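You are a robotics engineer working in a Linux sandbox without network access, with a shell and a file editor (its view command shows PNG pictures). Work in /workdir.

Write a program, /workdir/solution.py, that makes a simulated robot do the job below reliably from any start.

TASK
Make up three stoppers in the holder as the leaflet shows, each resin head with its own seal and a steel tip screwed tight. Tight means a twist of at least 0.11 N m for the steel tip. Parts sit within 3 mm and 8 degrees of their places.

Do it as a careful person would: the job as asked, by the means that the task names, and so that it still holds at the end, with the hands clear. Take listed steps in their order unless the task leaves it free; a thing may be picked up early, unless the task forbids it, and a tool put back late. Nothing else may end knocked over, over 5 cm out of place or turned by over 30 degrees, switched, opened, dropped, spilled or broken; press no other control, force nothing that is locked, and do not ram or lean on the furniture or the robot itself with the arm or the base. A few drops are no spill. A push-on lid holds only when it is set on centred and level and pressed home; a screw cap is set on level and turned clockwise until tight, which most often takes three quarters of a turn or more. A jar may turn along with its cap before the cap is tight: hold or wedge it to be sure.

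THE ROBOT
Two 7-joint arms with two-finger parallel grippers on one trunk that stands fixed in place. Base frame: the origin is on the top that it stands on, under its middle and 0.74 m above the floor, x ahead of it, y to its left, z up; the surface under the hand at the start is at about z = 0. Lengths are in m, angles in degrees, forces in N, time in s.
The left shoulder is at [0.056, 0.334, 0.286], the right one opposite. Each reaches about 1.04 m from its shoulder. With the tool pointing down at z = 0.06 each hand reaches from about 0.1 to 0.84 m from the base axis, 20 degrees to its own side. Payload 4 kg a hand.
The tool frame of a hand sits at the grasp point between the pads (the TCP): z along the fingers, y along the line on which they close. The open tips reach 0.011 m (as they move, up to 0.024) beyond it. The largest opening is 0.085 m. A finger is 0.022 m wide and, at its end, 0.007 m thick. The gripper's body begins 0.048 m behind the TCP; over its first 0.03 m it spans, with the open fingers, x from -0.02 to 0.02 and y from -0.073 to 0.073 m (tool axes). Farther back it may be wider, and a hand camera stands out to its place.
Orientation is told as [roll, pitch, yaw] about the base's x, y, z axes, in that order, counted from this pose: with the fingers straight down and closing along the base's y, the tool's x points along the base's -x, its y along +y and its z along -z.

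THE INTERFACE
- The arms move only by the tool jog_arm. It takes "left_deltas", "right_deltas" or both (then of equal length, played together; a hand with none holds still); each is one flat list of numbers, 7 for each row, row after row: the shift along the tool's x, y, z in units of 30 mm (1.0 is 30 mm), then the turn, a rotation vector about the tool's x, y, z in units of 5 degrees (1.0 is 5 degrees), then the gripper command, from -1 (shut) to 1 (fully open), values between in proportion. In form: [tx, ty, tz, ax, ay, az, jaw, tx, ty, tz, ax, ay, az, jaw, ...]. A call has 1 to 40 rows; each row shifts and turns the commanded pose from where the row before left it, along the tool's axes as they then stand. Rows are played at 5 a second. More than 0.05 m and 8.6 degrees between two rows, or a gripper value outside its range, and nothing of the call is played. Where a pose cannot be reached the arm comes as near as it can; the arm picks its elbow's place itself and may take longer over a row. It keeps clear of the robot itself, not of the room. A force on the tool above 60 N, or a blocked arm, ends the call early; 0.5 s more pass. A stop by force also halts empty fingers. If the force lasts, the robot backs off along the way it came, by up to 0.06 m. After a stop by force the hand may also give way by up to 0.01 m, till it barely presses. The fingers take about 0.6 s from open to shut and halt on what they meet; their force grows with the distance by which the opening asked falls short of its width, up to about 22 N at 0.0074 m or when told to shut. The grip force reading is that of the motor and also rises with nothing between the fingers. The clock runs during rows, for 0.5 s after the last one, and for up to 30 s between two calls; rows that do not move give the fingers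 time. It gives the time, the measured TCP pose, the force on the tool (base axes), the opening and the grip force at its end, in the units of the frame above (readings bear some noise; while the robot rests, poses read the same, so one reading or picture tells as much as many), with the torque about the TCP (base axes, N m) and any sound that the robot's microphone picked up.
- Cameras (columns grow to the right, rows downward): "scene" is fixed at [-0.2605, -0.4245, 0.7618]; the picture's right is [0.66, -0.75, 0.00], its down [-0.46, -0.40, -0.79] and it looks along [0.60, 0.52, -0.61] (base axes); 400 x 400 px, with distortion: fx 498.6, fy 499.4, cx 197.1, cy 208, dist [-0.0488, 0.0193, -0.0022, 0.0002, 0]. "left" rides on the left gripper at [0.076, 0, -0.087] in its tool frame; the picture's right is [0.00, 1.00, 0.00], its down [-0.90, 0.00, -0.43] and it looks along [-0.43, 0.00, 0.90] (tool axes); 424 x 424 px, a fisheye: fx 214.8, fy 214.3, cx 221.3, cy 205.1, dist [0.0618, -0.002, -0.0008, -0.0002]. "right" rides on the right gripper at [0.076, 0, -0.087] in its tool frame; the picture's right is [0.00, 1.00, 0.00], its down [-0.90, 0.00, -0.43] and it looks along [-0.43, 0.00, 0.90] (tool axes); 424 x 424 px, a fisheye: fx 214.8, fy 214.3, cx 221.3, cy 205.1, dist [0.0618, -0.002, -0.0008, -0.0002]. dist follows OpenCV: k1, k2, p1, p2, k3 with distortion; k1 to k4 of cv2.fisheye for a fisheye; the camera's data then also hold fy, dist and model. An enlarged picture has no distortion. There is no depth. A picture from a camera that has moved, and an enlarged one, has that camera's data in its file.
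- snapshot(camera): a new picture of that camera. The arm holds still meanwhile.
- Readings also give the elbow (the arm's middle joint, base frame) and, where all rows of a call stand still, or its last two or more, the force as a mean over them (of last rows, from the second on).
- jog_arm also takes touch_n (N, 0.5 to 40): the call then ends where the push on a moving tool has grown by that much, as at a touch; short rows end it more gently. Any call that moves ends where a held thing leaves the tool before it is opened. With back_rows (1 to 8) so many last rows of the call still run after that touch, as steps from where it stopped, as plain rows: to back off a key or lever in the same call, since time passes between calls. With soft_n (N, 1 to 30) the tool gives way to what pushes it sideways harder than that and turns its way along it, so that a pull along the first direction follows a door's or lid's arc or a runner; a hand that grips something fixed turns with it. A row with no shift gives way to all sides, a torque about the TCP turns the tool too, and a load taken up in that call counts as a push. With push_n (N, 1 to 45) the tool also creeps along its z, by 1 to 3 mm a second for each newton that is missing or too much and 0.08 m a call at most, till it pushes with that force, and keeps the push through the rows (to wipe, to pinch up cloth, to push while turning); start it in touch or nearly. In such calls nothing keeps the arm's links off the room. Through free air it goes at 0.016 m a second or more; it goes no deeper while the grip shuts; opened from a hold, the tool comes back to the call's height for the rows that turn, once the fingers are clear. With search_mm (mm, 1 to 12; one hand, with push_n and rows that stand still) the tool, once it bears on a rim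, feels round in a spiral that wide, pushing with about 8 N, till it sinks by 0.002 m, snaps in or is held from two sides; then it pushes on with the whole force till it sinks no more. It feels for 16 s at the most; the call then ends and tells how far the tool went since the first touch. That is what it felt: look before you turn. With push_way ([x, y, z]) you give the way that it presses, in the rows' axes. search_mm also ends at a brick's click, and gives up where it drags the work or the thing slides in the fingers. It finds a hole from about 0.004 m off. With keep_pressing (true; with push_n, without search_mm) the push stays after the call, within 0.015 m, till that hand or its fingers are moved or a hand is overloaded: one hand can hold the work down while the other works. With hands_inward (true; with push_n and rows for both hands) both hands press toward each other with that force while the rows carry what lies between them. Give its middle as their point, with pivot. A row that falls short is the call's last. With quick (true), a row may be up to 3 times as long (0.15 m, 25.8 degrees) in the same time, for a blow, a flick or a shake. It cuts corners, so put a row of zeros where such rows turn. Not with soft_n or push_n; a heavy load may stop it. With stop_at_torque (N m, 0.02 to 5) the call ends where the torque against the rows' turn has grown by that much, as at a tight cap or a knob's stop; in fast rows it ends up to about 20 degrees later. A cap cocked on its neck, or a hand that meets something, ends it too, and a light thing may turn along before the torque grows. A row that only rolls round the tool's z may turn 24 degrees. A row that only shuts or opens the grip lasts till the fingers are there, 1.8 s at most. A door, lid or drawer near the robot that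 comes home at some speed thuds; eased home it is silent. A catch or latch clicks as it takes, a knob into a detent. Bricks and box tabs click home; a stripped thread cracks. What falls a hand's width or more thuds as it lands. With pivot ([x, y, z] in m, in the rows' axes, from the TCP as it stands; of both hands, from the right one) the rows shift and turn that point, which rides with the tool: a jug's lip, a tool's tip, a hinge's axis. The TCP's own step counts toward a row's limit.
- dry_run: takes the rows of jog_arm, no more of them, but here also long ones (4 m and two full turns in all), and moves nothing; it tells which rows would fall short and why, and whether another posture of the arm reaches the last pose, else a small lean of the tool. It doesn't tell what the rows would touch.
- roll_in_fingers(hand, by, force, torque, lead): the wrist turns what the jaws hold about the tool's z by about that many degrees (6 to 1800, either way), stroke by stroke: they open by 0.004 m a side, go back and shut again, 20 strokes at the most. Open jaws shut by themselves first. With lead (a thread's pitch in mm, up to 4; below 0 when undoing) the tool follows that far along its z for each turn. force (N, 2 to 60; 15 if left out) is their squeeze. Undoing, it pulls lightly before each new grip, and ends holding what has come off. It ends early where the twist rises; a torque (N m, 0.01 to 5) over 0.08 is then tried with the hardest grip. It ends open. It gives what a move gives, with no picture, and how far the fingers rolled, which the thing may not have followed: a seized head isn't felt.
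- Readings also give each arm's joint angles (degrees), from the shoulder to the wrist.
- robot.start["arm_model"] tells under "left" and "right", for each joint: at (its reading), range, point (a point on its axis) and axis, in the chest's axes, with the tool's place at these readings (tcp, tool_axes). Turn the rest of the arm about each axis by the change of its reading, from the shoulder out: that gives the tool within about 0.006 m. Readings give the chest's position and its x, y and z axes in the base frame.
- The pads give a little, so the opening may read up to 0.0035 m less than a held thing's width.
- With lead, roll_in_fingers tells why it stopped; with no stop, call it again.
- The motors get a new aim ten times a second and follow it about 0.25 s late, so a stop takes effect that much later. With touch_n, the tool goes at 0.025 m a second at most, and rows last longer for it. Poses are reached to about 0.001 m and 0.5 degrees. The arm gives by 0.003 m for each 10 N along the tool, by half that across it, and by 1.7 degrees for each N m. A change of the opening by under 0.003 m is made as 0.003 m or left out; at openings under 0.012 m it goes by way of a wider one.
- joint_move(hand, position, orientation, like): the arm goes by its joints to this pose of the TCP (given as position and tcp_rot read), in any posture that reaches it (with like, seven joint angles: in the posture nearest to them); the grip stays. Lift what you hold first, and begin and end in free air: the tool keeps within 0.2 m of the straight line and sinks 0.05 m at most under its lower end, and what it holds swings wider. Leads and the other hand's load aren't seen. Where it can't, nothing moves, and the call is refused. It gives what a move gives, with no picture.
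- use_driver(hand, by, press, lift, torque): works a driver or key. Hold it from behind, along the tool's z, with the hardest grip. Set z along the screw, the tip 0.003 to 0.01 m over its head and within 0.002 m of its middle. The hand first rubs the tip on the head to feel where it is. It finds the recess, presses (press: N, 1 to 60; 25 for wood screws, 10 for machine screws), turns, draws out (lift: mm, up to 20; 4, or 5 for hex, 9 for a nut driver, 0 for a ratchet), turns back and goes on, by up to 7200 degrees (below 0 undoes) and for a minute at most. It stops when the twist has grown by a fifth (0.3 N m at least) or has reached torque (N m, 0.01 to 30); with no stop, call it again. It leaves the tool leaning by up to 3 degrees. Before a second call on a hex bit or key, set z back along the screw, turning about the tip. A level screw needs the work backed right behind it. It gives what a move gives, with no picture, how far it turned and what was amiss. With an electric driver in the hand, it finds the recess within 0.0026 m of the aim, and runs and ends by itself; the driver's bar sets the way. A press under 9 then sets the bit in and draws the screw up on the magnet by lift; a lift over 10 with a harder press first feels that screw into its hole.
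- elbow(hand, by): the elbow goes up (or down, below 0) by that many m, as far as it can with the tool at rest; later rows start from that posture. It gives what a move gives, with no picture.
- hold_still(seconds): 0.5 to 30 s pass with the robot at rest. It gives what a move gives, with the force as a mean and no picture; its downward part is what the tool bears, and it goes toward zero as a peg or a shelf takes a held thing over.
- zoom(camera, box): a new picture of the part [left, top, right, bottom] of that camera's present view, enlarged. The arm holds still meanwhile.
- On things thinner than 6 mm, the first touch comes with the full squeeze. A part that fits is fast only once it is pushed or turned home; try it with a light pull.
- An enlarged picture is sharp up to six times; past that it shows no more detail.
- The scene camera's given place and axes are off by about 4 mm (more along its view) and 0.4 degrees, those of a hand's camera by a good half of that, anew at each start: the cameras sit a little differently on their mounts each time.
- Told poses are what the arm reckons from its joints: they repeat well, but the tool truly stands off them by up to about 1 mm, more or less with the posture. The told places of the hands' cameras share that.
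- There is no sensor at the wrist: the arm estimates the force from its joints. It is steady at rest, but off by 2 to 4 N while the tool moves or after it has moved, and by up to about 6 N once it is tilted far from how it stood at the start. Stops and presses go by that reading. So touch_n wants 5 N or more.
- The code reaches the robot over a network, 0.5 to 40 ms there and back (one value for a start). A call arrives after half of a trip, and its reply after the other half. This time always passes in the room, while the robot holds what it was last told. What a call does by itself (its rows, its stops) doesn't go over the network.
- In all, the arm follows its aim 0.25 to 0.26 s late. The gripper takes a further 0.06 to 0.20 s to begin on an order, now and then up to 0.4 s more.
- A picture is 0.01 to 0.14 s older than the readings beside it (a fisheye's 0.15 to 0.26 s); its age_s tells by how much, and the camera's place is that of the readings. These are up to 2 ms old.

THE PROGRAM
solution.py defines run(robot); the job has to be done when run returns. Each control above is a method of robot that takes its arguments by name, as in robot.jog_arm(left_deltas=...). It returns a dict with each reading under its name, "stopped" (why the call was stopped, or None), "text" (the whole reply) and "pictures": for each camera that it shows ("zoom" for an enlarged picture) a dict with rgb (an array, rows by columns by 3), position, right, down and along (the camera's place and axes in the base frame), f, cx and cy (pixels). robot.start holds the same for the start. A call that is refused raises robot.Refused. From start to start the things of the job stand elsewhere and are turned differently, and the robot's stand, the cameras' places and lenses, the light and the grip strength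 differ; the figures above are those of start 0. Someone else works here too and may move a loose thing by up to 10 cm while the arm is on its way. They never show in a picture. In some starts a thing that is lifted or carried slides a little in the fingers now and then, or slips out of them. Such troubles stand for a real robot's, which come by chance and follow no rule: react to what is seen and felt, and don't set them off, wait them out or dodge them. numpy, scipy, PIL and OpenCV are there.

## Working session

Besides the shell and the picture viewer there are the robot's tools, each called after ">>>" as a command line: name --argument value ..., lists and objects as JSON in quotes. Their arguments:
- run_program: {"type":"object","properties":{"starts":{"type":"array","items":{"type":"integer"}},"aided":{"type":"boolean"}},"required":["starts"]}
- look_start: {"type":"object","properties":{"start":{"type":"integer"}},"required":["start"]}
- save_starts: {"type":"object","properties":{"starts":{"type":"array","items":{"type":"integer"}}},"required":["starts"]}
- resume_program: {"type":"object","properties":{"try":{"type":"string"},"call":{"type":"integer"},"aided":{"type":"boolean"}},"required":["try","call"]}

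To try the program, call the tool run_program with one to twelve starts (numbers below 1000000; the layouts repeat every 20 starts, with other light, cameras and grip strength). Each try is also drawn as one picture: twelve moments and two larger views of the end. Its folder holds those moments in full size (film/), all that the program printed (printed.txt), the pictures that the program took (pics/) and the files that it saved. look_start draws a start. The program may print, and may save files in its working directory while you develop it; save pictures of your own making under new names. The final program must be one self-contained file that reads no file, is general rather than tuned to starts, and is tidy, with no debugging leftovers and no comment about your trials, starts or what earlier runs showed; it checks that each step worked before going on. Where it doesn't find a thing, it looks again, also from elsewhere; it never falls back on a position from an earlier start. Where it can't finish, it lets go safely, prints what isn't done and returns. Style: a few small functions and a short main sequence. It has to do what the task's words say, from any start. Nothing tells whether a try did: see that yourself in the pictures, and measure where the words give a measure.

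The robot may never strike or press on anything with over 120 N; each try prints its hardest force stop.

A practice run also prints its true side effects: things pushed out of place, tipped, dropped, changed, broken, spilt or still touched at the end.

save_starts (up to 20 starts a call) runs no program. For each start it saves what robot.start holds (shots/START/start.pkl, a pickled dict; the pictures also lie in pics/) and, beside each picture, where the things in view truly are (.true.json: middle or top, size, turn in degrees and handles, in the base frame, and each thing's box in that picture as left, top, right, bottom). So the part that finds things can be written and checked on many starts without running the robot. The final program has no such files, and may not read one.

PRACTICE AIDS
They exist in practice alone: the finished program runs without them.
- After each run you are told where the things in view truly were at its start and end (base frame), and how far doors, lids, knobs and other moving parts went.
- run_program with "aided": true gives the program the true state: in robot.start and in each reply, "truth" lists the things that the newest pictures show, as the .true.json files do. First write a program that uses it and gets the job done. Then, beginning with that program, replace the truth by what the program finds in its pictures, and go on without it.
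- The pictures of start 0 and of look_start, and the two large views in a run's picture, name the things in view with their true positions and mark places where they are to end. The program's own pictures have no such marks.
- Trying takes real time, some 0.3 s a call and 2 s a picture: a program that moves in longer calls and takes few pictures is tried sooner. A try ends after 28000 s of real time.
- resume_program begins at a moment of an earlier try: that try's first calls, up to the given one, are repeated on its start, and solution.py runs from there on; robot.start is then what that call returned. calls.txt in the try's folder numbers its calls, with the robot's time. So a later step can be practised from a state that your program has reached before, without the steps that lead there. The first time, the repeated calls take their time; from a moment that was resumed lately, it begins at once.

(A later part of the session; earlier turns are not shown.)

```bash
cd /workdir && cat src/3_motion.py src/4_vision.py
```

```text
@dataclass(frozen=True, eq=False)
class Aim:
    """A pose of the tool, the pose from which it is approached, and how little it is liked."""
    place: np.ndarray
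    axes: np.ndarray
    approach: np.ndarray
    cost: float = 0.0
    part: Part = None       # the part as it is taken or set down there


@dataclass(frozen=True, eq=False)
class Plan:
    """An aim with the hand for it and the arm's posture at the start of the approach."""
    hand: str
    aim: Aim
    posture: np.ndarray
    cost: float


class Body:
    """The robot's two arms, moved so that they keep clear of the room and of each other."""
    PARKED = np.radians([-120, -5, 0, 120, 0, 60, 90])

    def __init__(self, robot, room):
        self.robot, self.room, self.state = robot, room, dict(robot.start)
        self.arms = {hand: Arm(robot.start, hand) for hand in HANDS}
        self.opening = {hand: FULL_OPENING for hand in HANDS}
        self.load = {hand: None for hand in HANDS}
        self.hover = None       # the hand that is down at work, and the height that it came from
        self.dice = np.random.default_rng(0)

    def call(self, control, **arguments):
        try:
            reply = getattr(self.robot, control)(**arguments)
        except self.robot.Refused as refusal:
            raise OutOfReach(f"{control} was refused: {refusal}") from refusal
        self.state.update(reply)
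        for hand, kind in self.load.items():
            if kind and self.width(hand) < kind.width - 0.005:
                self.load[hand] = None
                raise Failed(f"the {kind.name} slipped out of the fingers")
        return reply

    def pose(self, hand):
        return np.array(self.state[f"{hand}_position"]), turn("xyz", self.state[f"{hand}_tcp_rot"]) @ FINGERS_DOWN

    def joints(self, hand):
        return np.radians(self.state[f"{hand}_joint angles"])

    def width(self, hand):
        return self.state[f"{hand}_gripper_width"]

    def robot_distance(self, points, hands=HANDS):
        """To the trunk and the arms' feet and, as they now stand, to the arms of these hands."""
        gaps = [box_distance(points, np.array([-0.1, -0.035, 0.07]), np.array([0.08, 0.035, 0.125])),
                rod_distance(points, (0, 0, -0.05), (0, 0, 0.04)) - 0.05,
                rod_distance(points, (0, 0, 0.1), (-0.26, 0, 1.1)) - 0.025]
        gaps += [rod_distance(points, arm.shoulder * [1, 1, 0], arm.shoulder) - 0.052 for arm in self.arms.values()]
        for hand in hands:
            centres, radii = self.arms[hand].balls(self.joints(hand)[None], self.width(hand))
            gaps += [np.linalg.norm(points - centre, axis=-1) - radius
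                     for centre, radius in zip(centres[0], radii) if radius > 0.02]
        return np.minimum.reduce(gaps)

    def clearance(self, hand, q, opening, load=0.0, ignore=(), alone=False):
        """For each posture the least gap, to the room and (less a margin) to the robot."""
        centres, radii = self.arms[hand].balls(q, opening, load)
        room = np.minimum(self.room.furniture_distance(centres), self.room.things_distance(centres, ignore))
        bench = centres[..., 2] - radii + np.where(radii < 0.02, 0.01, -0.005)
        others = [] if alone else [other for other in HANDS if other != hand]
        robot = self.robot_distance(centres[:, 3:], others) - radii[3:] - 0.008
        own = np.linalg.norm(centres[:, :5, None] - centres[:, None, 10:], axis=-1) - radii[:5, None] - radii[10:]
        return np.minimum.reduce([gap.reshape(len(q), -1).min(axis=1)
                                  for gap in (room - radii, bench, robot, own - 0.008)])

    def plans(self, aims, opening, hands=HANDS, ignore=()):
        """The aims that can be reached and approached with room to spare, the best first."""
        found = []
        places, axes, approaches = (np.array([getattr(aim, name) for aim in aims])
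                                    for name in ("place", "axes", "approach"))
        for hand in hands if aims else ():
            arm = self.arms[hand]
            q, which = arm.postures(places, axes)
            gap, slack = np.ones(len(q)), np.ones(len(q))
            for share in (0.0, 0.3, 0.65, 1.0) if approaches.any() else (0.0,):
                if len(q):
                    q, reached = arm.follow(q, (places + share * approaches)[which], axes[which])
                    gap = np.minimum(gap, self.clearance(hand, q, opening, ignore=ignore, alone=True))
                    slack = np.minimum(slack, arm.slack(q))
                    q, which, gap, slack = (x[reached & (gap > 0)] for x in (q, which, gap, slack))
            costs = (0.25 * np.abs(q - self.joints(hand)).max(axis=1) + 0.4 * np.abs(q[:, 2])
                     + 0.3 * (np.abs(q[:, 4]) > 1.8) + 6 * np.maximum(0.25 - slack, 0)
                     + 2 * np.maximum(0.8 - q[:, 3], 0) + 150 * np.maximum(0.01 - gap, 0))
            for index in np.unique(which):
                best = np.argmin(np.where(which == index, costs, np.inf))
                found.append(Plan(hand, aims[index], q[best], costs[best] + aims[index].cost))
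        return sorted(found, key=lambda plan: plan.cost)

    def route(self, hand, goal):
        """Postures that lead to the goal on clear straight lines in joint space."""
        arm, start = self.arms[hand], self.joints(hand)
        opening, load = max(self.width(hand), 0.02), 0.028 if self.load[hand] else 0.0
        ends = self.clearance(hand, np.array([start, goal]), opening, load)
        for spread in (0.0, 0.15, 0.25, 0.4, 0.4, 0.6, 0.6, 0.9, 0.9):
            count = 40 if spread else 1
            detour = spread * (self.dice.normal(size=(count, 1, 7)) + 0.5 * self.dice.normal(size=(count, 2, 7)))
            vias = start + np.array([[0.25], [0.75]]) * (goal - start) + detour
            vias = np.clip(vias, arm.limits[:, 0] + 0.05, arm.limits[:, 1] - 0.05) if spread else vias
            ways = np.concatenate([np.tile(start, (count, 1, 1)), vias, np.tile(goal, (count, 1, 1))], 1)
            for way in sorted(ways, key=lambda way: np.linalg.norm(np.diff(way, axis=0), axis=1).sum()):
                q = np.vstack([subdivide(a, b, 0.05) for a, b in zip(way, way[1:])])
                from_ends = np.abs(q[:, None] - [start, goal]).max(axis=2)
                needed = np.minimum(0.025, (ends - 0.003 + 0.05 * from_ends).min(axis=1))
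                if np.all(self.clearance(hand, q, opening, load) > needed):
                    return way if spread else way[[0, -1]]
        raise OutOfReach(f"there is no clear way for the {hand} arm")

    def travel(self, hand, goal):
        way = self.route(hand, goal)
        for q in np.vstack([subdivide(a, b, 0.9) for a, b in zip(way, way[1:])]):
            tcp, tool, _, _ = self.arms[hand].forward(q[None])
            angles = Rotation.from_matrix(tool[0] @ FINGERS_DOWN).as_euler("xyz", degrees=True)
            reply = self.call("joint_move", hand=hand, position=tcp[0].tolist(),
                              orientation=angles.tolist(), like=np.degrees(q).tolist())
            if reply["stopped"]:
                raise Failed(f"the {hand} arm was stopped on its way: {reply['stopped']}")

    def park(self, hand):
        if np.abs(self.joints(hand) - self.PARKED).max() > 0.5:
            self.travel(hand, self.PARKED)

    def go_to(self, plans):
        """Go to the start of the first plan whose approach the robot also finds to be in reach."""
        for plan in plans[:6]:
            try:
                self.park(HANDS[plan.hand == "left"])
                self.travel(plan.hand, plan.posture)
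            except OutOfReach:
                continue
            rows = self.rows(plan.hand, plan.aim.place, plan.aim.axes, 0.02)
            if not plan.aim.approach.any() or "fall short" not in self.robot.dry_run(**rows)["text"]:
                return plan
        raise OutOfReach("no posture reaches the place")

    def rows(self, hand, place, axes, step):
        """Arguments for jog_arm that lead straight to a pose."""
        tcp, tool = self.pose(hand)
        twist = Rotation.from_matrix(tool.T @ axes).as_rotvec(degrees=True)
        count = int(np.clip(np.ceil(max(np.linalg.norm(place - tcp) / step, np.linalg.norm(twist) / 6)), 1, 40))
        rows = []
        for _ in range(count):
            rows += [*(place - tcp) @ tool / count / 0.03, *twist / count / 5, self.jaw(hand)]
            tool = tool @ Rotation.from_rotvec(twist / count, degrees=True).as_matrix()
        return {f"{hand}_deltas": [float(x) for x in rows]}

    def jaw(self, hand):
        return 2 * self.opening[hand] / FULL_OPENING - 1

    def jog(self, hand, place, axes=None, step=0.015, **options):
        axes = self.pose(hand)[1] if axes is None else axes
        return self.call("jog_arm", **self.rows(hand, place, axes, step), **options)

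    def stay(self, hand, count=1, **options):
        return self.call("jog_arm", **{f"{hand}_deltas": [0, 0, 0, 0, 0, 0, self.jaw(hand)] * count}, **options)

    def set_jaws(self, hand, opening):
        self.opening[hand], self.load[hand] = opening, None
        self.stay(hand)

    def feel_down(self, hand, place, axes, force=7):
        """Move slowly to the pose till the tool bears on something; tells how far short it ends."""
        self.hover = self.hover or (hand, self.pose(hand)[0][2])
        for _ in range(4):
            before = self.pose(hand)[0][2]
            stopped = self.jog(hand, place, axes, 0.003, touch_n=force)["stopped"]
            short = self.pose(hand)[0][2] - place[2]
            if not stopped or short < 0.004 or before - place[2] - short < 0.001:
                break
        return short

    def back_out(self):
        """Lift the hand that is down at work straight up again."""
        if self.hover:
            hand, height = self.hover
            self.jog(hand, np.r_[self.pose(hand)[0][:2], height], step=0.008)
            self.hover = None


def subdivide(start, end, step):
    count = max(1, int(np.ceil(np.abs(end - start).max() / step)))
    return np.linspace(start, end, count + 1)[1:]


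class Picture:
    """An enlarged picture with its camera; pixels are complex numbers, column + 1j * row."""

    def __init__(self, data, offset):
        self.axes = np.array([data["right"], data["down"], data["along"]])
        self.eye = data["position"] + offset @ self.axes
        self.f, self.centre = data["f"], complex(data["cx"], data["cy"])
        red, green, blue = cv2.split(np.log(np.float32(data["rgb"]) + 8))
        self.colour = cv2.merge([(red + green + blue) / 3, red - green, blue - green])
        self.fields = {}

    def pixel(self, points, shifts=None):
        """Where the points show; with shifts, one row of pixels for each shift."""
        seen = (points - self.eye) @ self.axes.T
        across, depth = seen[..., 0] + 1j * seen[..., 1], seen[..., 2]
        if shifts is not None:
            x, y, z = (shifts @ self.axes.T).T[..., None]
            across, depth = across + (x + 1j * y), depth + z
        return self.centre + across * (self.f / np.maximum(depth, 1e-3))

    def point(self, pixel, height):
        """Where the pixel's line of sight is at this height."""
        slope = (pixel - self.centre) / self.f
        ray = np.array([slope.real, slope.imag, 1.0]) @ self.axes
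        return self.eye + ray * (height - self.eye[2]) / ray[2]

    def scale(self, point):
        """Pixels to the metre at this point."""
        return self.f / ((point - self.eye) @ self.axes[2])

    def shows(self, points, border=0):
        pixels, (rows, columns) = self.pixel(points), self.colour.shape[:2]
        return np.minimum.reduce([pixels.real, pixels.imag, columns - pixels.real, rows - pixels.imag]) > border

    def outline(self, corners):
        """The strokes, as pairs of corners, that bound a convex body in this picture."""
        pixels = self.pixel(corners)
        ends = corners[cv2.convexHull(np.float32(np.c_[pixels.real, pixels.imag]), returnPoints=False).ravel()]
        return np.stack([ends, np.roll(ends, -1, axis=0)], 1)

    def edges(self, blur):
        """Twice the direction of the edge at each pixel, with a size near 1 on a clear edge."""
        if blur not in self.fields:
            smooth = cv2.GaussianBlur(self.colour, (0, 0), blur)
            along = cv2.Sobel(smooth, -1, 0, 1) - 1j * cv2.Sobel(smooth, -1, 1, 0)
            along /= np.median(np.abs(along), axis=(0, 1)) + 1e-4
            energy = (np.abs(along) ** 2).sum(axis=2)
            crest = cv2.dilate(energy, np.ones((2 * blur + 1,) * 2))
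            self.fields[blur] = np.pad(((along ** 2).sum(axis=2) / (crest + 20))[1:-1, 1:-1], 1)
        return self.fields[blur]


def sample(image, pixels):
    """The image at the nearest pixels; outside it, at its border."""
    rows, columns = (np.clip(x + 0.5, 0, size - 1).astype(int)
                     for x, size in zip((pixels.imag, pixels.real), image.shape))
    return image[rows, columns]


def spread(picture, strokes, count):
    """Points on the strokes, evenly spaced in the picture, and the strokes' directions there."""
    lines = np.diff(picture.pixel(strokes))[:, 0]
    ends = np.cumsum(np.abs(lines))
    way = (np.arange(count) + 0.5) * ends[-1] / count
    which = np.searchsorted(ends, way)
    (first, last), lengths = strokes[which].transpose(1, 0, 2), np.abs(lines[which])
    return last + (first - last) * ((ends[which] - way) / lengths)[:, None], lines[which] / lengths


def grid(reach, step):
    """Level shifts on a square grid."""
    line = np.arange(-round(reach / step), round(reach / step) + 1) * step
    return np.stack(np.meshgrid(line, line, 0.0), -1).reshape(-1, 3)


def match(picture, shapes, reach, step):
    """The shape whose outline, shifted within reach, lies best on edges; and how well, up to 1."""
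    edges = picture.edges(max(1, round(0.7 * step * picture.scale(shapes[0].foot))))
    shifts, found = grid(reach, step), []
    for shape in shapes:
        points, directions = spread(picture, shape.strokes(picture), 120)
        scores = (sample(edges, picture.pixel(points, shifts)) @ directions.conj() ** 2).real / len(points)
        found.append((shape.moved(shifts[scores.argmax()]), scores.max()))
    return max(found, key=lambda pair: pair[1])


def poses(kind, middle, lying):
    """The ways in which a part may rest with its middle over this point of a surface."""
    if lying:
        return [Part(kind, middle).turned(yaw, kind.pitches[0]) for yaw in range(0, 360, 12)]
    return [Part(kind, middle, yaw) for yaw in (np.arange(0, 360 / kind.flats, 8) if kind.flats else [0])]


def refine(picture, part):
    for span, reach, step in ((8, 0.002, 0.0005), (3, 0.001, 0.00033)):
        turns = np.linspace(-span, span, 7) if part.lying or part.kind.flats else [0]
        pitches = part.kind.pitches if part.lying else [None]
        part, score = match(picture, [part.turned(t, pitch) for t in turns for pitch in pitches], reach, step)
    return part, score


def tint_error(picture, part):
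    """How unlike its kind the part looks; glare is left out by judging its most colourful quarter."""
    rim = picture.pixel(spread(picture, picture.outline(part.world(part.kind.body)), 40)[0])
    inside, around = (sample(picture.colour, (rim.mean() + np.outer(sizes, rim - rim.mean())).ravel())
                      for sizes in (np.linspace(0.5, 0.95, 6), (1.5, 1.8, 2.1)))
    strength = np.linalg.norm(inside[:, 1:], axis=1)
    tint = np.r_[np.median(inside[:, 0]) - np.median(around[:, 0]),
                 np.median(inside[strength >= np.quantile(strength, 0.75), 1:], axis=0)]
    return np.linalg.norm((tint - part.kind.tint) * [0.3, 1, 1])


def identify(picture, point, kinds, reach=0.014):
    """The part that rests near this point of a surface, if it is of one of these kinds."""
    found = []
    for kind in kinds:
        for lying in (False, True):
            part, score = refine(picture, match(picture, poses(kind, point, lying), reach, 0.001)[0])
            found.append((part, score - max(tint_error(picture, part) - 0.2, 0)))
    part, score = max(found, key=lambda pair: pair[1])
    return part if score > 0.38 else None


def spots(picture, cells, in_view):
    """Those cells of a square grid at which something small differs from the bench round it."""
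    side, scale = round(len(cells) ** 0.5), picture.scale(cells.mean(axis=0))
    coded = np.uint8(np.clip((picture.colour - [4, 0, 0]) * [60, 250, 250] + 128, 0, 255))
    bench = cv2.medianBlur(coded, 2 * round(0.03 * scale) + 1)
    contrast = cv2.GaussianBlur(np.float32(coded) - bench, (0, 0), 0.0015 * scale) / [60, 25, 25]
    contrast = np.minimum(np.linalg.norm(sample(contrast, picture.pixel(cells)), axis=1), 2) * in_view
    contrast = cv2.GaussianBlur(contrast.reshape(side, side), (0, 0), 2.0)
    peaks = (contrast == cv2.dilate(contrast, np.ones((7, 7)))) & (contrast > 0.5)
    return cells[peaks.ravel()][np.argsort(-contrast[peaks])]


def locate_furniture(picture):
    """The holder and the leaflet in a view of the whole bench, or None."""
    guesses = [Holder(np.array([0.3, y, 0.0]), yaw) for y in (-0.3, 0.0, 0.3) for yaw in range(-88, 90, 4)]
    holder, _ = match(picture, guesses, 0.15, 0.005)
    holder, holder_score = match(picture, [holder.moved(0, t) for t in range(-3, 4)], 0.008, 0.002)
    guesses = [Leaflet(holder.foot + [0.22, 0, 0], yaw) for yaw in range(-30, 31, 2)]
    leaflet, _ = match(picture, guesses, 0.2, 0.005)
    leaflet, leaflet_score = match(picture, [leaflet.moved(0, t / 2) for t in range(-4, 5)], 0.01, 0.002)
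    return (holder, leaflet) if holder_score > 0.42 and leaflet_score > 0.5 else None


def measure_holder(picture, holder):
    """Where the holder seems to be, in depth too, and how well it matches there."""
    sight = (holder.foot - picture.eye) / np.linalg.norm(holder.foot - picture.eye)
    for turns, depth, reach, step in (([-1.5, 0, 1.5, 178.5, 180, 181.5], 0.012, 0.015, 0.001),
                                      (np.linspace(-0.8, 0.8, 5), 0.005, 0.0015, 0.0005),
                                      (np.linspace(-0.2, 0.2, 5), 0.0015, 0.0005, 0.00025)):
        guesses = [holder.moved(d * sight, t) for t in turns for d in np.linspace(-depth, depth, 7)]
        holder, score = match(picture, guesses, reach, step)
    return holder, score
```

```bash
cd /workdir && cat src/5_eyes.py src/6_job.py; cat tmp/dev.py; cat tools/build.sh
```

```text
class Eyes:
    """The hand cameras: brings one over a place and takes enlarged pictures."""
    SIGHT = turn("y", -10) @ UP     # a line of sight in the tool frame that passes the fingers

    def __init__(self, body):
        self.body, self.room = body, body.room
        self.lens, self.mount, self.offset = {}, {}, {hand: np.zeros(3) for hand in HANDS}
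        for hand in HANDS:
            lens, (tcp, tool) = body.robot.start["pictures"][hand], body.pose(hand)
            self.lens[hand] = lens
            self.mount[hand] = ((lens["position"] - tcp) @ tool,
                                np.array([lens["right"], lens["down"], lens["along"]]) @ tool)

    def viewpoints(self, point, distance, yaws=range(0, 360, 30), hands=HANDS):
        """Plans for a free view of the point, the steepest first."""
        aims = []
        for yaw in yaws:
            for tilt in (10, -2, 22, -15, 35, -30):
                axes = attitude(yaw, tilt)
                sight = axes @ self.SIGHT
                line = point - np.outer(np.arange(0.05, distance, 0.02), sight)
                if self.body.robot_distance(line, ()).min() > 0.012:
                    place = point - distance * sight - axes @ self.mount[hands[0]][0]
                    aims.append(Aim(place, axes, np.zeros(3), abs(tilt - 10) / 20))
        return self.body.plans(aims, FULL_OPENING, hands)

    def zoom(self, hand, point, radius):
        """An enlarged picture of what lies within the radius round the point."""
        (tcp, tool), (eye, axes), lens = self.body.pose(hand), self.mount[hand], self.lens[hand]
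        ray = axes @ ((point - tcp) @ tool - eye)
        angle = np.arctan2(np.hypot(*ray[:2]), ray[2])
        reach = lens["f"] * angle * (1 + lens["dist"][0] * angle ** 2)
        middle = np.array([lens["cx"], lens["cy"]]) + reach * ray[:2] / (np.hypot(*ray[:2]) + 1e-9)
        half = max(lens["f"] * np.arctan(radius / np.linalg.norm(ray)), 16)
        middle = np.clip(middle, half, len(lens["rgb"]) - half)
        box = np.r_[middle - half, middle + half].round().astype(int).tolist()
        return Picture(self.body.call("zoom", camera=hand, box=box)["pictures"]["zoom"], self.offset[hand])

    def settle(self):
        self.body.call("hold_still", seconds=0.5)

    def look_at(self, point, distance, radius, **choices):
        hand = self.body.go_to(self.viewpoints(point, distance, **choices)).hand
        self.settle()
        return hand, self.zoom(hand, point, radius)

    def survey(self):
        """Find the holder and the leaflet from high above, if need be from several sides."""
        for point, yaw in (((0.33, -0.1, 0), 0), ((0.3, -0.2, 0), 30), ((0.3, 0.1, 0), -30), ((0.3, -0.1, 0), 60)):
            with suppress(Failed):
                found = locate_furniture(self.look_at(np.array(point), 0.55, 0.45, yaws=(yaw,))[1])
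                if found:
                    self.room.holder, self.room.leaflet = found
                    return
        raise Failed("the holder and the leaflet were not found")

    def calibrate(self):
        """Views of the holder from round about tell its place and how each camera truly sits."""
        rows, feet, yaws = [0.25 * np.eye(8)[2:]], [np.zeros(6)], []
        for index, hand in enumerate(HANDS):
            for yaw in (0, 120, 240):
                with suppress(Failed):
                    _, picture = self.look_at(self.room.holder.foot + UP * HOLDER_SIZE[2], 0.28, 0.135,
                                              yaws=(yaw - 30, yaw, yaw + 30), hands=(hand,))
                    holder, score = measure_holder(picture, self.room.holder)
                    if score > 0.55:
                        rows.append(np.c_[np.eye(3, 2), np.kron(np.eye(2)[index], -picture.axes.T)])
                        feet.append(holder.foot)
                        yaws.append(holder.yaw)
        if len(yaws) < 2:
            raise Failed("the holder could not be measured")
        solved = np.linalg.lstsq(np.vstack(rows), np.concatenate(feet), rcond=None)[0]
        self.room.holder = Holder(np.r_[solved[:2], 0.0], np.median(yaws))
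        self.offset = dict(zip(HANDS, solved[2:].reshape(2, 3)))

    def gaps(self, picture, points):
        """How closely the lines of sight to these points pass the furniture and the robot."""
        heights = np.r_[0.002, 0.012, 0.02, 0.027, np.arange(0.04, 0.55 * picture.eye[2], 0.022)]
        shares = (heights - points[:, 2:]) / (picture.eye[2] - points[:, 2:])
        lines = points[:, None] + shares[..., None] * (picture.eye - points)[:, None]
        gaps = np.minimum.reduce([self.room.holder.distance(lines), self.room.leaflet.distance(lines) - 0.004,
                                  self.body.robot_distance(lines)]).min(axis=1)
        return np.where(picture.shows(points), gaps, -1)

    def scan(self, point, distance):
        """Bring up to date what is known to lie round a point of the bench."""
        room, raised = self.room, 0.012 * UP
        hand, picture = self.look_at(point, distance, 0.375 * distance)
        cells = point + raised + grid(0.55 * distance, 0.004)
        places = spots(picture, cells, self.gaps(picture, cells) > 0.003) - raised

        def gone(place):
            return (self.in_view(picture, place[None])[0]
                    and not np.any(np.linalg.norm((places - place)[:, :2], axis=1) < 0.02))

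        room.loose = [part for part in room.loose if not gone(part.middle)]
        room.others = [place for place in room.others if not gone(place + raised)]
        for place in places[picture.shows(places + raised, 12)]:
            if room.things_distance(place[None])[0] > 0.004:
                part = identify(self.zoom(hand, place + raised, 0.045), place, (*HEADS, *SEALS, TIP))
                if part and room.things_distance(part.middle[None])[0] > 0:
                    room.loose.append(part)
                elif not part and self.gaps(picture, place[None] + raised)[0] > 0.02:
                    room.others.append(place)
        return picture

    def in_view(self, picture, points):
        return picture.shows(points, 24) & (self.gaps(picture, points) > 0.008)

    def search(self, near, distance=0.48):
        """Scan ever farther from a point, till no part is missing or the whole bench has been seen."""
        cells = self.room.bench(0.025) + 0.012 * UP
        cells = cells[self.body.robot_distance(cells, ()) > 0.012]
        for _ in range(30):
            if not (self.room.missing() and len(cells)):
                break
            worth = np.exp(-np.linalg.norm((cells - near)[:, :2], axis=1) / 0.12)
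            apart = np.linalg.norm(cells[:, None] - cells, axis=2)
            best = np.argmax((apart < 0.33 * distance) @ worth)
            seen = apart[best] < 0.04
            with suppress(Failed):
                seen |= self.in_view(self.scan(cells[best] * [1, 1, 0], distance), cells)
            cells = cells[~seen]

    def confirm(self, hand, part):
        """Whether the part shows at its place, from where the hand is or else from straight above."""
        def shown(picture):
            seen, score = refine(picture, part)
            return score > 0.35 and tint_error(picture, seen) < 0.5

        return shown(self.zoom(hand, part.middle, 0.045)) or shown(self.look_at(part.middle, 0.2, 0.045)[1])


def finger_ends(kind, axes):
    """The two corners of a finger's end, from the TCP, as they stand when it holds the part."""
    return finger_reach(kind.width) * axes[:, 2] + np.outer([-1, 1], FINGER_HALF * axes[:, 0])


def grasp(part, yaw, tilt):
    """The aim for taking a part round its thickest place."""
    axes = attitude(yaw, tilt)
    ends = finger_ends(part.kind, axes)
    contact = ends.mean(axis=0) + np.sign(tilt) * (ends[0] - ends[1]) / 4
    waist = part.world(UP * min(0.4 * part.kind.width, 0.013))
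    height = part.foot[2] + (0.0015 if part.lying else part.kind.grip) - ends[:, 2].min()
    return Aim(np.r_[(waist - contact)[:2], height], axes, 0.06 * UP, abs(tilt) / 15, part)


def standing_grasp(part, tilt):
    """The aim for taking a lying part from the side of its point, with its base left free."""
    aim, axis = grasp(part, part.yaw + 180 * (tilt < 0), tilt), part.axes[:, 2]
    free = ((aim.place + finger_ends(part.kind, aim.axes) - part.base) @ axis).min()
    slide = (part.kind.margin - free) * axis * [1, 1, 0] / (1 - axis[2] ** 2)
    return replace(aim, place=aim.place + slide, cost=0.0)


def yaws_alike(kind):
    return np.arange(0, 360, 360 / (kind.flats or 24))


def upright_grasps(part, tilts):
    return [grasp(part, part.yaw + 90 + yaw, tilt) for yaw in yaws_alike(part.kind) for tilt in tilts]


def standing_grasps(part):
    return [standing_grasp(part, tilt) for tilt in (-38, -30, 60, 68)]


def lying_grasps(part, skews):
    return [grasp(part, part.yaw + skew + flip, tilt)
            for skew in skews for flip in (0, 180) for tilt in (0, -20, 20, -38, 38)]


def carry(part, aim, target, rise):
    """The aim that sets a part, which was taken at an aim, down as the target."""
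    turning = target.axes @ part.axes.T
    return Aim(target.base + turning @ (aim.place - part.base), turning @ aim.axes, rise * UP, part=target)


def holds(plans):
    """The plans in groups of the same hand and tilt."""
    groups = {}
    for plan in plans:
        groups.setdefault((plan.hand, round(plan.aim.axes[2, 0], 2)), []).append(plan)
    return list(groups.values())


class Job:
    """Takes the parts one at a time and fits them."""
    ATTEMPTS = 12

    def __init__(self, robot):
        self.room = Room()
        self.body = Body(robot, self.room)
        self.eyes = Eyes(self.body)
        self.held = None        # the hand, the part as it was taken and the aim at which it was

    def look_round(self):
        for hand in HANDS:
            x, y, z = self.body.pose(hand)[0]
            for place in ((x - 0.03, y, max(z, 0.33)), (0.32, y, 0.35)):
                self.body.jog(hand, np.array(place), step=0.03)
        self.eyes.survey()
        self.eyes.calibrate()
        self.eyes.search(self.room.holder.foot)

    def seat_plans(self, hand, part, aim, index):
        """Ways to bring a part, held as at the aim, to its seat."""
        kind, holder = part.kind, self.room.holder
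        seats = [Part(kind, holder.pocket(index) + kind.seat * UP, holder.yaw + yaw) for yaw in yaws_alike(kind)]
        aims = [carry(part, aim, seat, kind.entry - kind.seat + 0.035) for seat in seats]
        return self.body.plans(aims, kind.opening, (hand,), ignore=self.room.fitted[index])

    def fitting_plans(self, part, index):
        """Ways to take an upright part so that the same hand can fit it."""
        aims = upright_grasps(part, (0,) if part.kind is TIP else (0, -15, 15, -28, 28))
        options = []
        for plans in holds(self.body.plans(aims, part.kind.opening, ignore=[part])):
            if not options or plans[0].cost < min(cost for cost, _ in options):
                seats = self.seat_plans(plans[0].hand, part, plans[0].aim, index)
                options += [(plans[0].cost + seat.cost, plans) for seat in seats[:1]]
        return min(options, key=lambda option: option[0])[1] if options else []

    def free_spots(self, near):
        """Places on the bench with room round them, the handiest first."""
        points = self.room.bench(0.035) + 0.01 * UP
        room = np.minimum.reduce([self.room.things_distance(points), self.room.furniture_distance(points),
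                                  self.body.robot_distance(points, ()) - 0.04])
        costs = (np.linalg.norm(points - near, axis=1) + np.linalg.norm(points - self.room.holder.foot, axis=1)
                 - 6 * np.minimum(room, 0.07))
        order = np.argsort(costs)
        return points[order][room[order] > 0.045] * [1, 1, 0]

    def spot_plans(self, hand, part, aim, pitch, useful=lambda target: True):
        """Ways to set a part, held as at the aim, on a free spot from which it can go on."""
        tried = []
        for spot in self.free_spots(part.foot):
            if all(np.linalg.norm(spot - other) > 0.06 for other in tried) and len(tried) < 12:
                tried.append(spot)
                aims = [carry(part, aim, Part(part.kind, spot, yaw, pitch), 0.06) for yaw in range(0, 360, 20)]
                plans = self.body.plans(aims, part.kind.opening, (hand,), ignore=[part])
                plans = [plan for plan in plans[:3] if useful(plan.aim.part)]
                if plans:
                    return plans
        return []

    def take(self, part, plans, opening):
        """Take the part if a last look finds it where it was; tells whether it did."""
        body, kind = self.body, part.kind
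        plan = body.go_to(plans)
        body.set_jaws(plan.hand, opening)
        seen = identify(self.eyes.zoom(plan.hand, part.middle, 0.045), part.middle * [1, 1, 0] + part.foot * UP, [kind])
        self.room.loose.remove(part)
        if seen is None:
            raise Failed(f"the {kind.name} is no longer where it was")
        period = 360 if part.lying else 360 / (kind.flats or np.inf)
        turned = (seen.yaw - part.yaw + period / 2) % period - period / 2 if period else 0.0
        if seen.lying != part.lying or abs(turned) > 10 or np.linalg.norm(seen.middle - part.middle) > 0.005:
            self.room.loose.append(seen)
            return False
        part, aim = replace(part, foot=seen.foot, yaw=part.yaw + turned), plan.aim
        aim = carry(aim.part, aim, part, 0.0)
        if body.feel_down(plan.hand, aim.place, aim.axes) > 0.003:
            raise Failed(f"the fingers met something beside the {kind.name}")
        body.set_jaws(plan.hand, 0.0)
        if not kind.width - 0.004 < body.width(plan.hand) < opening - 0.003:
            body.set_jaws(plan.hand, opening)
            raise Failed(f"the fingers did not close on the {kind.name}")
        body.load[plan.hand], self.held = kind, (plan.hand, part, aim)
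        body.back_out()
        return True

    def put_down(self, plans):
        plan = self.body.go_to(plans)
        hand, aim = plan.hand, plan.aim
        if self.body.feel_down(hand, aim.place - 0.004 * UP, aim.axes, force=5) > 0.016:
            self.room.others.append(aim.part.foot)
            raise Failed("something lies on the free spot")
        self.body.set_jaws(hand, self.body.width(hand) + 0.016)
        self.room.loose.append(aim.part)
        self.body.back_out()

    def restage(self, part, index):
        """Stand or move a part so that it is a step nearer to being fitted."""
        kind, body = part.kind, self.body

        def useful(target):
            if target.lying:
                return body.plans(standing_grasps(target), kind.opening, ignore=[part])
            return self.fitting_plans(target, index)

        choices = [(upright_grasps(part, (0, -15, 15, -30, 30, 45, 60)), kind.opening, None)]
        if part.lying:
            choices = [(standing_grasps(part), kind.opening, None),
                       (lying_grasps(part, [0]), kind.opening, part.pitch),
                       (lying_grasps(part, [-15, 15, -30, 30]), kind.opening + 0.006, part.pitch),
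                       (lying_grasps(part, [-60, 60, 90]), 2 * part.bounds[2] + 0.008, part.pitch)]
        for aims, opening, pitch in choices:
            for plans in holds(body.plans(aims, opening, ignore=[part])):
                if self.spot_plans(plans[0].hand, part, plans[0].aim, pitch, useful):
                    if self.take(part, plans, opening):
                        self.put_down(self.spot_plans(*self.held, pitch, useful))
                    return
        self.room.loose.remove(part)
        raise Failed(f"the {kind.name} can't be taken where it lies")

    def insert(self, index):
        """Lower the held part onto its seat, feeling round for it if it meets the rim."""
        body, (hand, part, _) = self.body, self.held
        aim, kind = body.go_to(self.seat_plans(*self.held, index)).aim, part.kind
        allowed = min(0.4 * (kind.entry - kind.seat), 0.006)
        if body.feel_down(hand, aim.place - 0.004 * UP, aim.axes) - 0.004 > allowed:
            body.stay(hand, 2, push_n=10, search_mm=5, push_way=(-UP @ aim.axes).tolist())
            if body.pose(hand)[0][2] - aim.place[2] > allowed:
                raise Failed(f"the {kind.name} did not go down onto its seat")
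        return aim.part

    def screw_tight(self, hand):
        """Roll the tip down its thread till the twist has risen well over what counts as tight."""
        self.body.load[hand] = None
        for _ in range(5):
            stopped = self.body.call("roll_in_fingers", hand=hand, by=900, force=15,
                                     torque=TIGHT, lead=THREAD_PITCH)["stopped"]
            if stopped and "rose to the torque" in stopped:
                return
        raise Failed(f"the tip did not come tight: {stopped}")

    def fit(self, part, plans, index):
        if not self.take(part, plans, part.kind.opening):
            return
        hand, seated = self.held[0], self.insert(index)
        if part.kind is TIP:
            self.screw_tight(hand)
            seated = seated.moved(-THREAD_LENGTH * UP)
        self.body.set_jaws(hand, part.kind.opening)
        self.body.back_out()
        self.room.fitted[index].append(seated)
        if not self.eyes.confirm(hand, seated):
            self.room.fitted[index].remove(seated)
            raise Failed(f"the {part.kind.name} is not on its seat")

    def recover(self, kind):
        """Come up, lay down what is held, and look for whatever has gone astray."""
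        self.body.back_out()
        if any(self.body.load.values()):
            self.put_down(self.spot_plans(*self.held, self.held[1].pitch))
        near = min((self.body.pose(hand)[0] for hand in HANDS), key=lambda tcp: tcp[2])
        for distance in (0.42, 0.3):
            self.eyes.search(near, distance)
            if any(part.kind is kind for part in self.room.loose):
                return
            self.room.others = []
        raise Unfinished(f"the {kind.name} was not found")

    def add(self, kind, index):
        """Fit a part of this kind to a stopper, whatever has to be done first."""
        count, trouble = len(self.room.fitted[index]), False
        for _ in range(self.ATTEMPTS):
            try:
                if trouble or not any(part.kind is kind for part in self.room.loose):
                    self.recover(kind)
                trouble, pocket = False, self.room.holder.pocket(index)
                part = min((part for part in self.room.loose if part.kind is kind),
                           key=lambda part: part.lying + np.linalg.norm(part.foot - pocket))
                plans = [] if part.lying else self.fitting_plans(part, index)
                if plans:
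                    self.fit(part, plans, index)
                else:
                    self.restage(part, index)
            except Failed as failure:
                print(f"Trying again: {failure}.")
                trouble = True
            if len(self.room.fitted[index]) > count:
                return
        raise Unfinished(f"the {kind.name} could not be fitted")

    def withdraw(self):
        """Leave nothing in the fingers, and take the hands away."""
        with suppress(Failed):
            self.body.back_out()
            if any(self.body.load.values()):
                self.put_down(self.spot_plans(*self.held, self.held[1].pitch))
        for hand in HANDS:
            with suppress(Failed):
                self.body.park(hand)


def run(robot):
    job = Job(robot)
    try:
        job.look_round()
        for step in range(3):
            for index, kinds in enumerate(STOPPERS):
                job.add(kinds[step], index)
        print("All three stoppers are made up.")
    except (Failed, Unfinished) as failure:
        left = [f"{kind.name} in the {kinds[0].name}'s pocket"
                for kinds, fitted in zip(STOPPERS, job.room.fitted) for kind in kinds[len(fitted):]]
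        print(f"Stopping: {failure}. Not done: {'; '.join(left)}.")
    job.withdraw()


import time, json, traceback
_log = open('log.txt', 'w', buffering=1)
_state = {'n': 0, 'body': None}
def _say(*a): print(f"[{_state['n']}]", *a, file=_log)
def _mm(v): return np.round(np.asarray(v, float) * 1000, 1).tolist()
def _part(p): return None if p is None else f"{p.kind.name} {_mm(p.middle)} yaw {p.yaw:.0f} pitch {p.pitch}"
_print = print
def print(*a, **k):
    _print(*a, **k)
    if 'file' not in k: _say('PRINT', *a)
class _Proxy:
    def __init__(s, r): s.r, s.start, s.Refused = r, r.start, r.Refused
    def __getattr__(s, name):
        def f(**k):
            _state['n'] += 1
            try: rep = getattr(s.r, name)(**k)
            except s.Refused as e:
                _say(name, 'REFUSED', str(e)[:300]); raise
            hand = k.get('hand') or k.get('camera') or ('left' if 'left_deltas' in k else 'right')
            opts = {a: b for a, b in k.items() if a in ('touch_n', 'push_n', 'search_mm', 'by', 'torque')}
            if name == 'dry_run':
                if 'every row' not in rep['text']: _say(name, rep['text'][:300])
            elif name != 'zoom' and name != 'hold_still':
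                _say(name, hand, opts or '', f"t={rep['time_s']:.0f}", _mm(rep[hand + '_position']), [round(x) for x in rep[hand + '_tcp_rot']], 'w', round(rep[hand + '_gripper_width'] * 1000, 1), 'F', rep[hand + '_force'], (rep['stopped'] or '')[:150], rep.get('sound') or '')
                if name == 'roll_in_fingers' or 'search_mm' in k: _say('   ', ' | '.join(l for l in rep['text'].split('\n') if not l.startswith(('left_', 'right_', 'chest', 'time_s')))[:600], rep[hand + '_joint angles'])
            if name == 'zoom': _state['truth'] = rep.get('truth'); _state['zoom'] = (_state['n'], hand)
            return rep
        return f
def _wrap(owner, name, show):
    old = owner[name] if isinstance(owner, dict) else getattr(owner, name)
    def new(*a, **k):
        t = time.process_time(); out = old(*a, **k); line = show(out, *a, **k)
        if line: _say(name.upper(), line, f'cpu {time.process_time() - t:.1f}')
        return out
    owner.__setitem__(name, new) if isinstance(owner, dict) else setattr(owner, name, new)
_records = []
def _ident(out, picture, point, kinds, **k):
    T = [t for t in _state.get('truth') or [] if np.hypot(*(np.array(t['centre']) - point)[:2]) < 0.03]
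    _records.append(dict(call=_state['zoom'][0], eye=picture.eye.tolist(), point=np.asarray(point).tolist(), kinds=[x.name for x in kinds], out=_part(out), truth=T))
    return f"at {_mm(point)} -> {_part(out)} " + (f'score {refine(picture, out)[1]:.2f} tint {tint_error(picture, out):.2f} ' if out else '') + ' '.join(f"TRUE {t['name']} {_mm(t['centre'])} {t['yaw']} {t['tilt']}" for t in T)
_wrap(globals(), 'identify', _ident)
_wrap(globals(), 'measure_holder', lambda o, *a: f'{_mm(o[0].foot)} {o[0].yaw:.2f} {o[1]:.2f}')
_wrap(Eyes, 'survey', lambda o, e: f'{e.room.holder} {e.room.leaflet}')
_wrap(Eyes, 'calibrate', lambda o, e: f'{_mm(e.room.holder.foot)} {e.room.holder.yaw:.2f} {[_mm(x) for x in e.offset.values()]}')
_wrap(Eyes, 'scan', lambda o, e, p, d: f'{_mm(p)} {d} missing {[k.name for k in e.room.missing()]} others {len(e.room.others)}')
_wrap(Job, 'insert', lambda o, j, i: f'{_part(o)} aim {_mm(carry(j.held[1], j.held[2], o, 0).place)}')
_wrap(Job, 'add', lambda o, j, k, i: f'DONE {k.name} {i}')
_old_confirm = Eyes.confirm
def _confirm(e, hand, part):
    z = e.zoom
    def zoom(*a):
        pic = z(*a); seen, score = refine(pic, part); _say('CONFIRM', part.kind.name, _mm(seen.foot - part.foot), f'{score:.2f} tint {tint_error(pic, seen):.2f}')
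        _records.append(dict(call=_state['zoom'][0], eye=pic.eye.tolist(), point=part.foot.tolist(), kinds=[part.kind.name], out='confirm', yaw=float(part.yaw))); return pic
    e.zoom = zoom
    try: return _old_confirm(e, hand, part)
    finally: del e.zoom
Eyes.confirm = _confirm
_run = run
def run(robot):
    try: _run(_Proxy(robot))
    finally: json.dump(_records, open('records.json', 'w')); _say('cpu', time.process_time())
#!/bin/bash
cd /workdir; if [ "$1" = dev ]; then cat src/*.py tmp/dev.py > solution.py; else cat src/*.py > solution.py; fi; python3 -c "import ast;ast.parse(open('solution.py').read())"; python3 -m pyflakes solution.py 2>/dev/null | head
```

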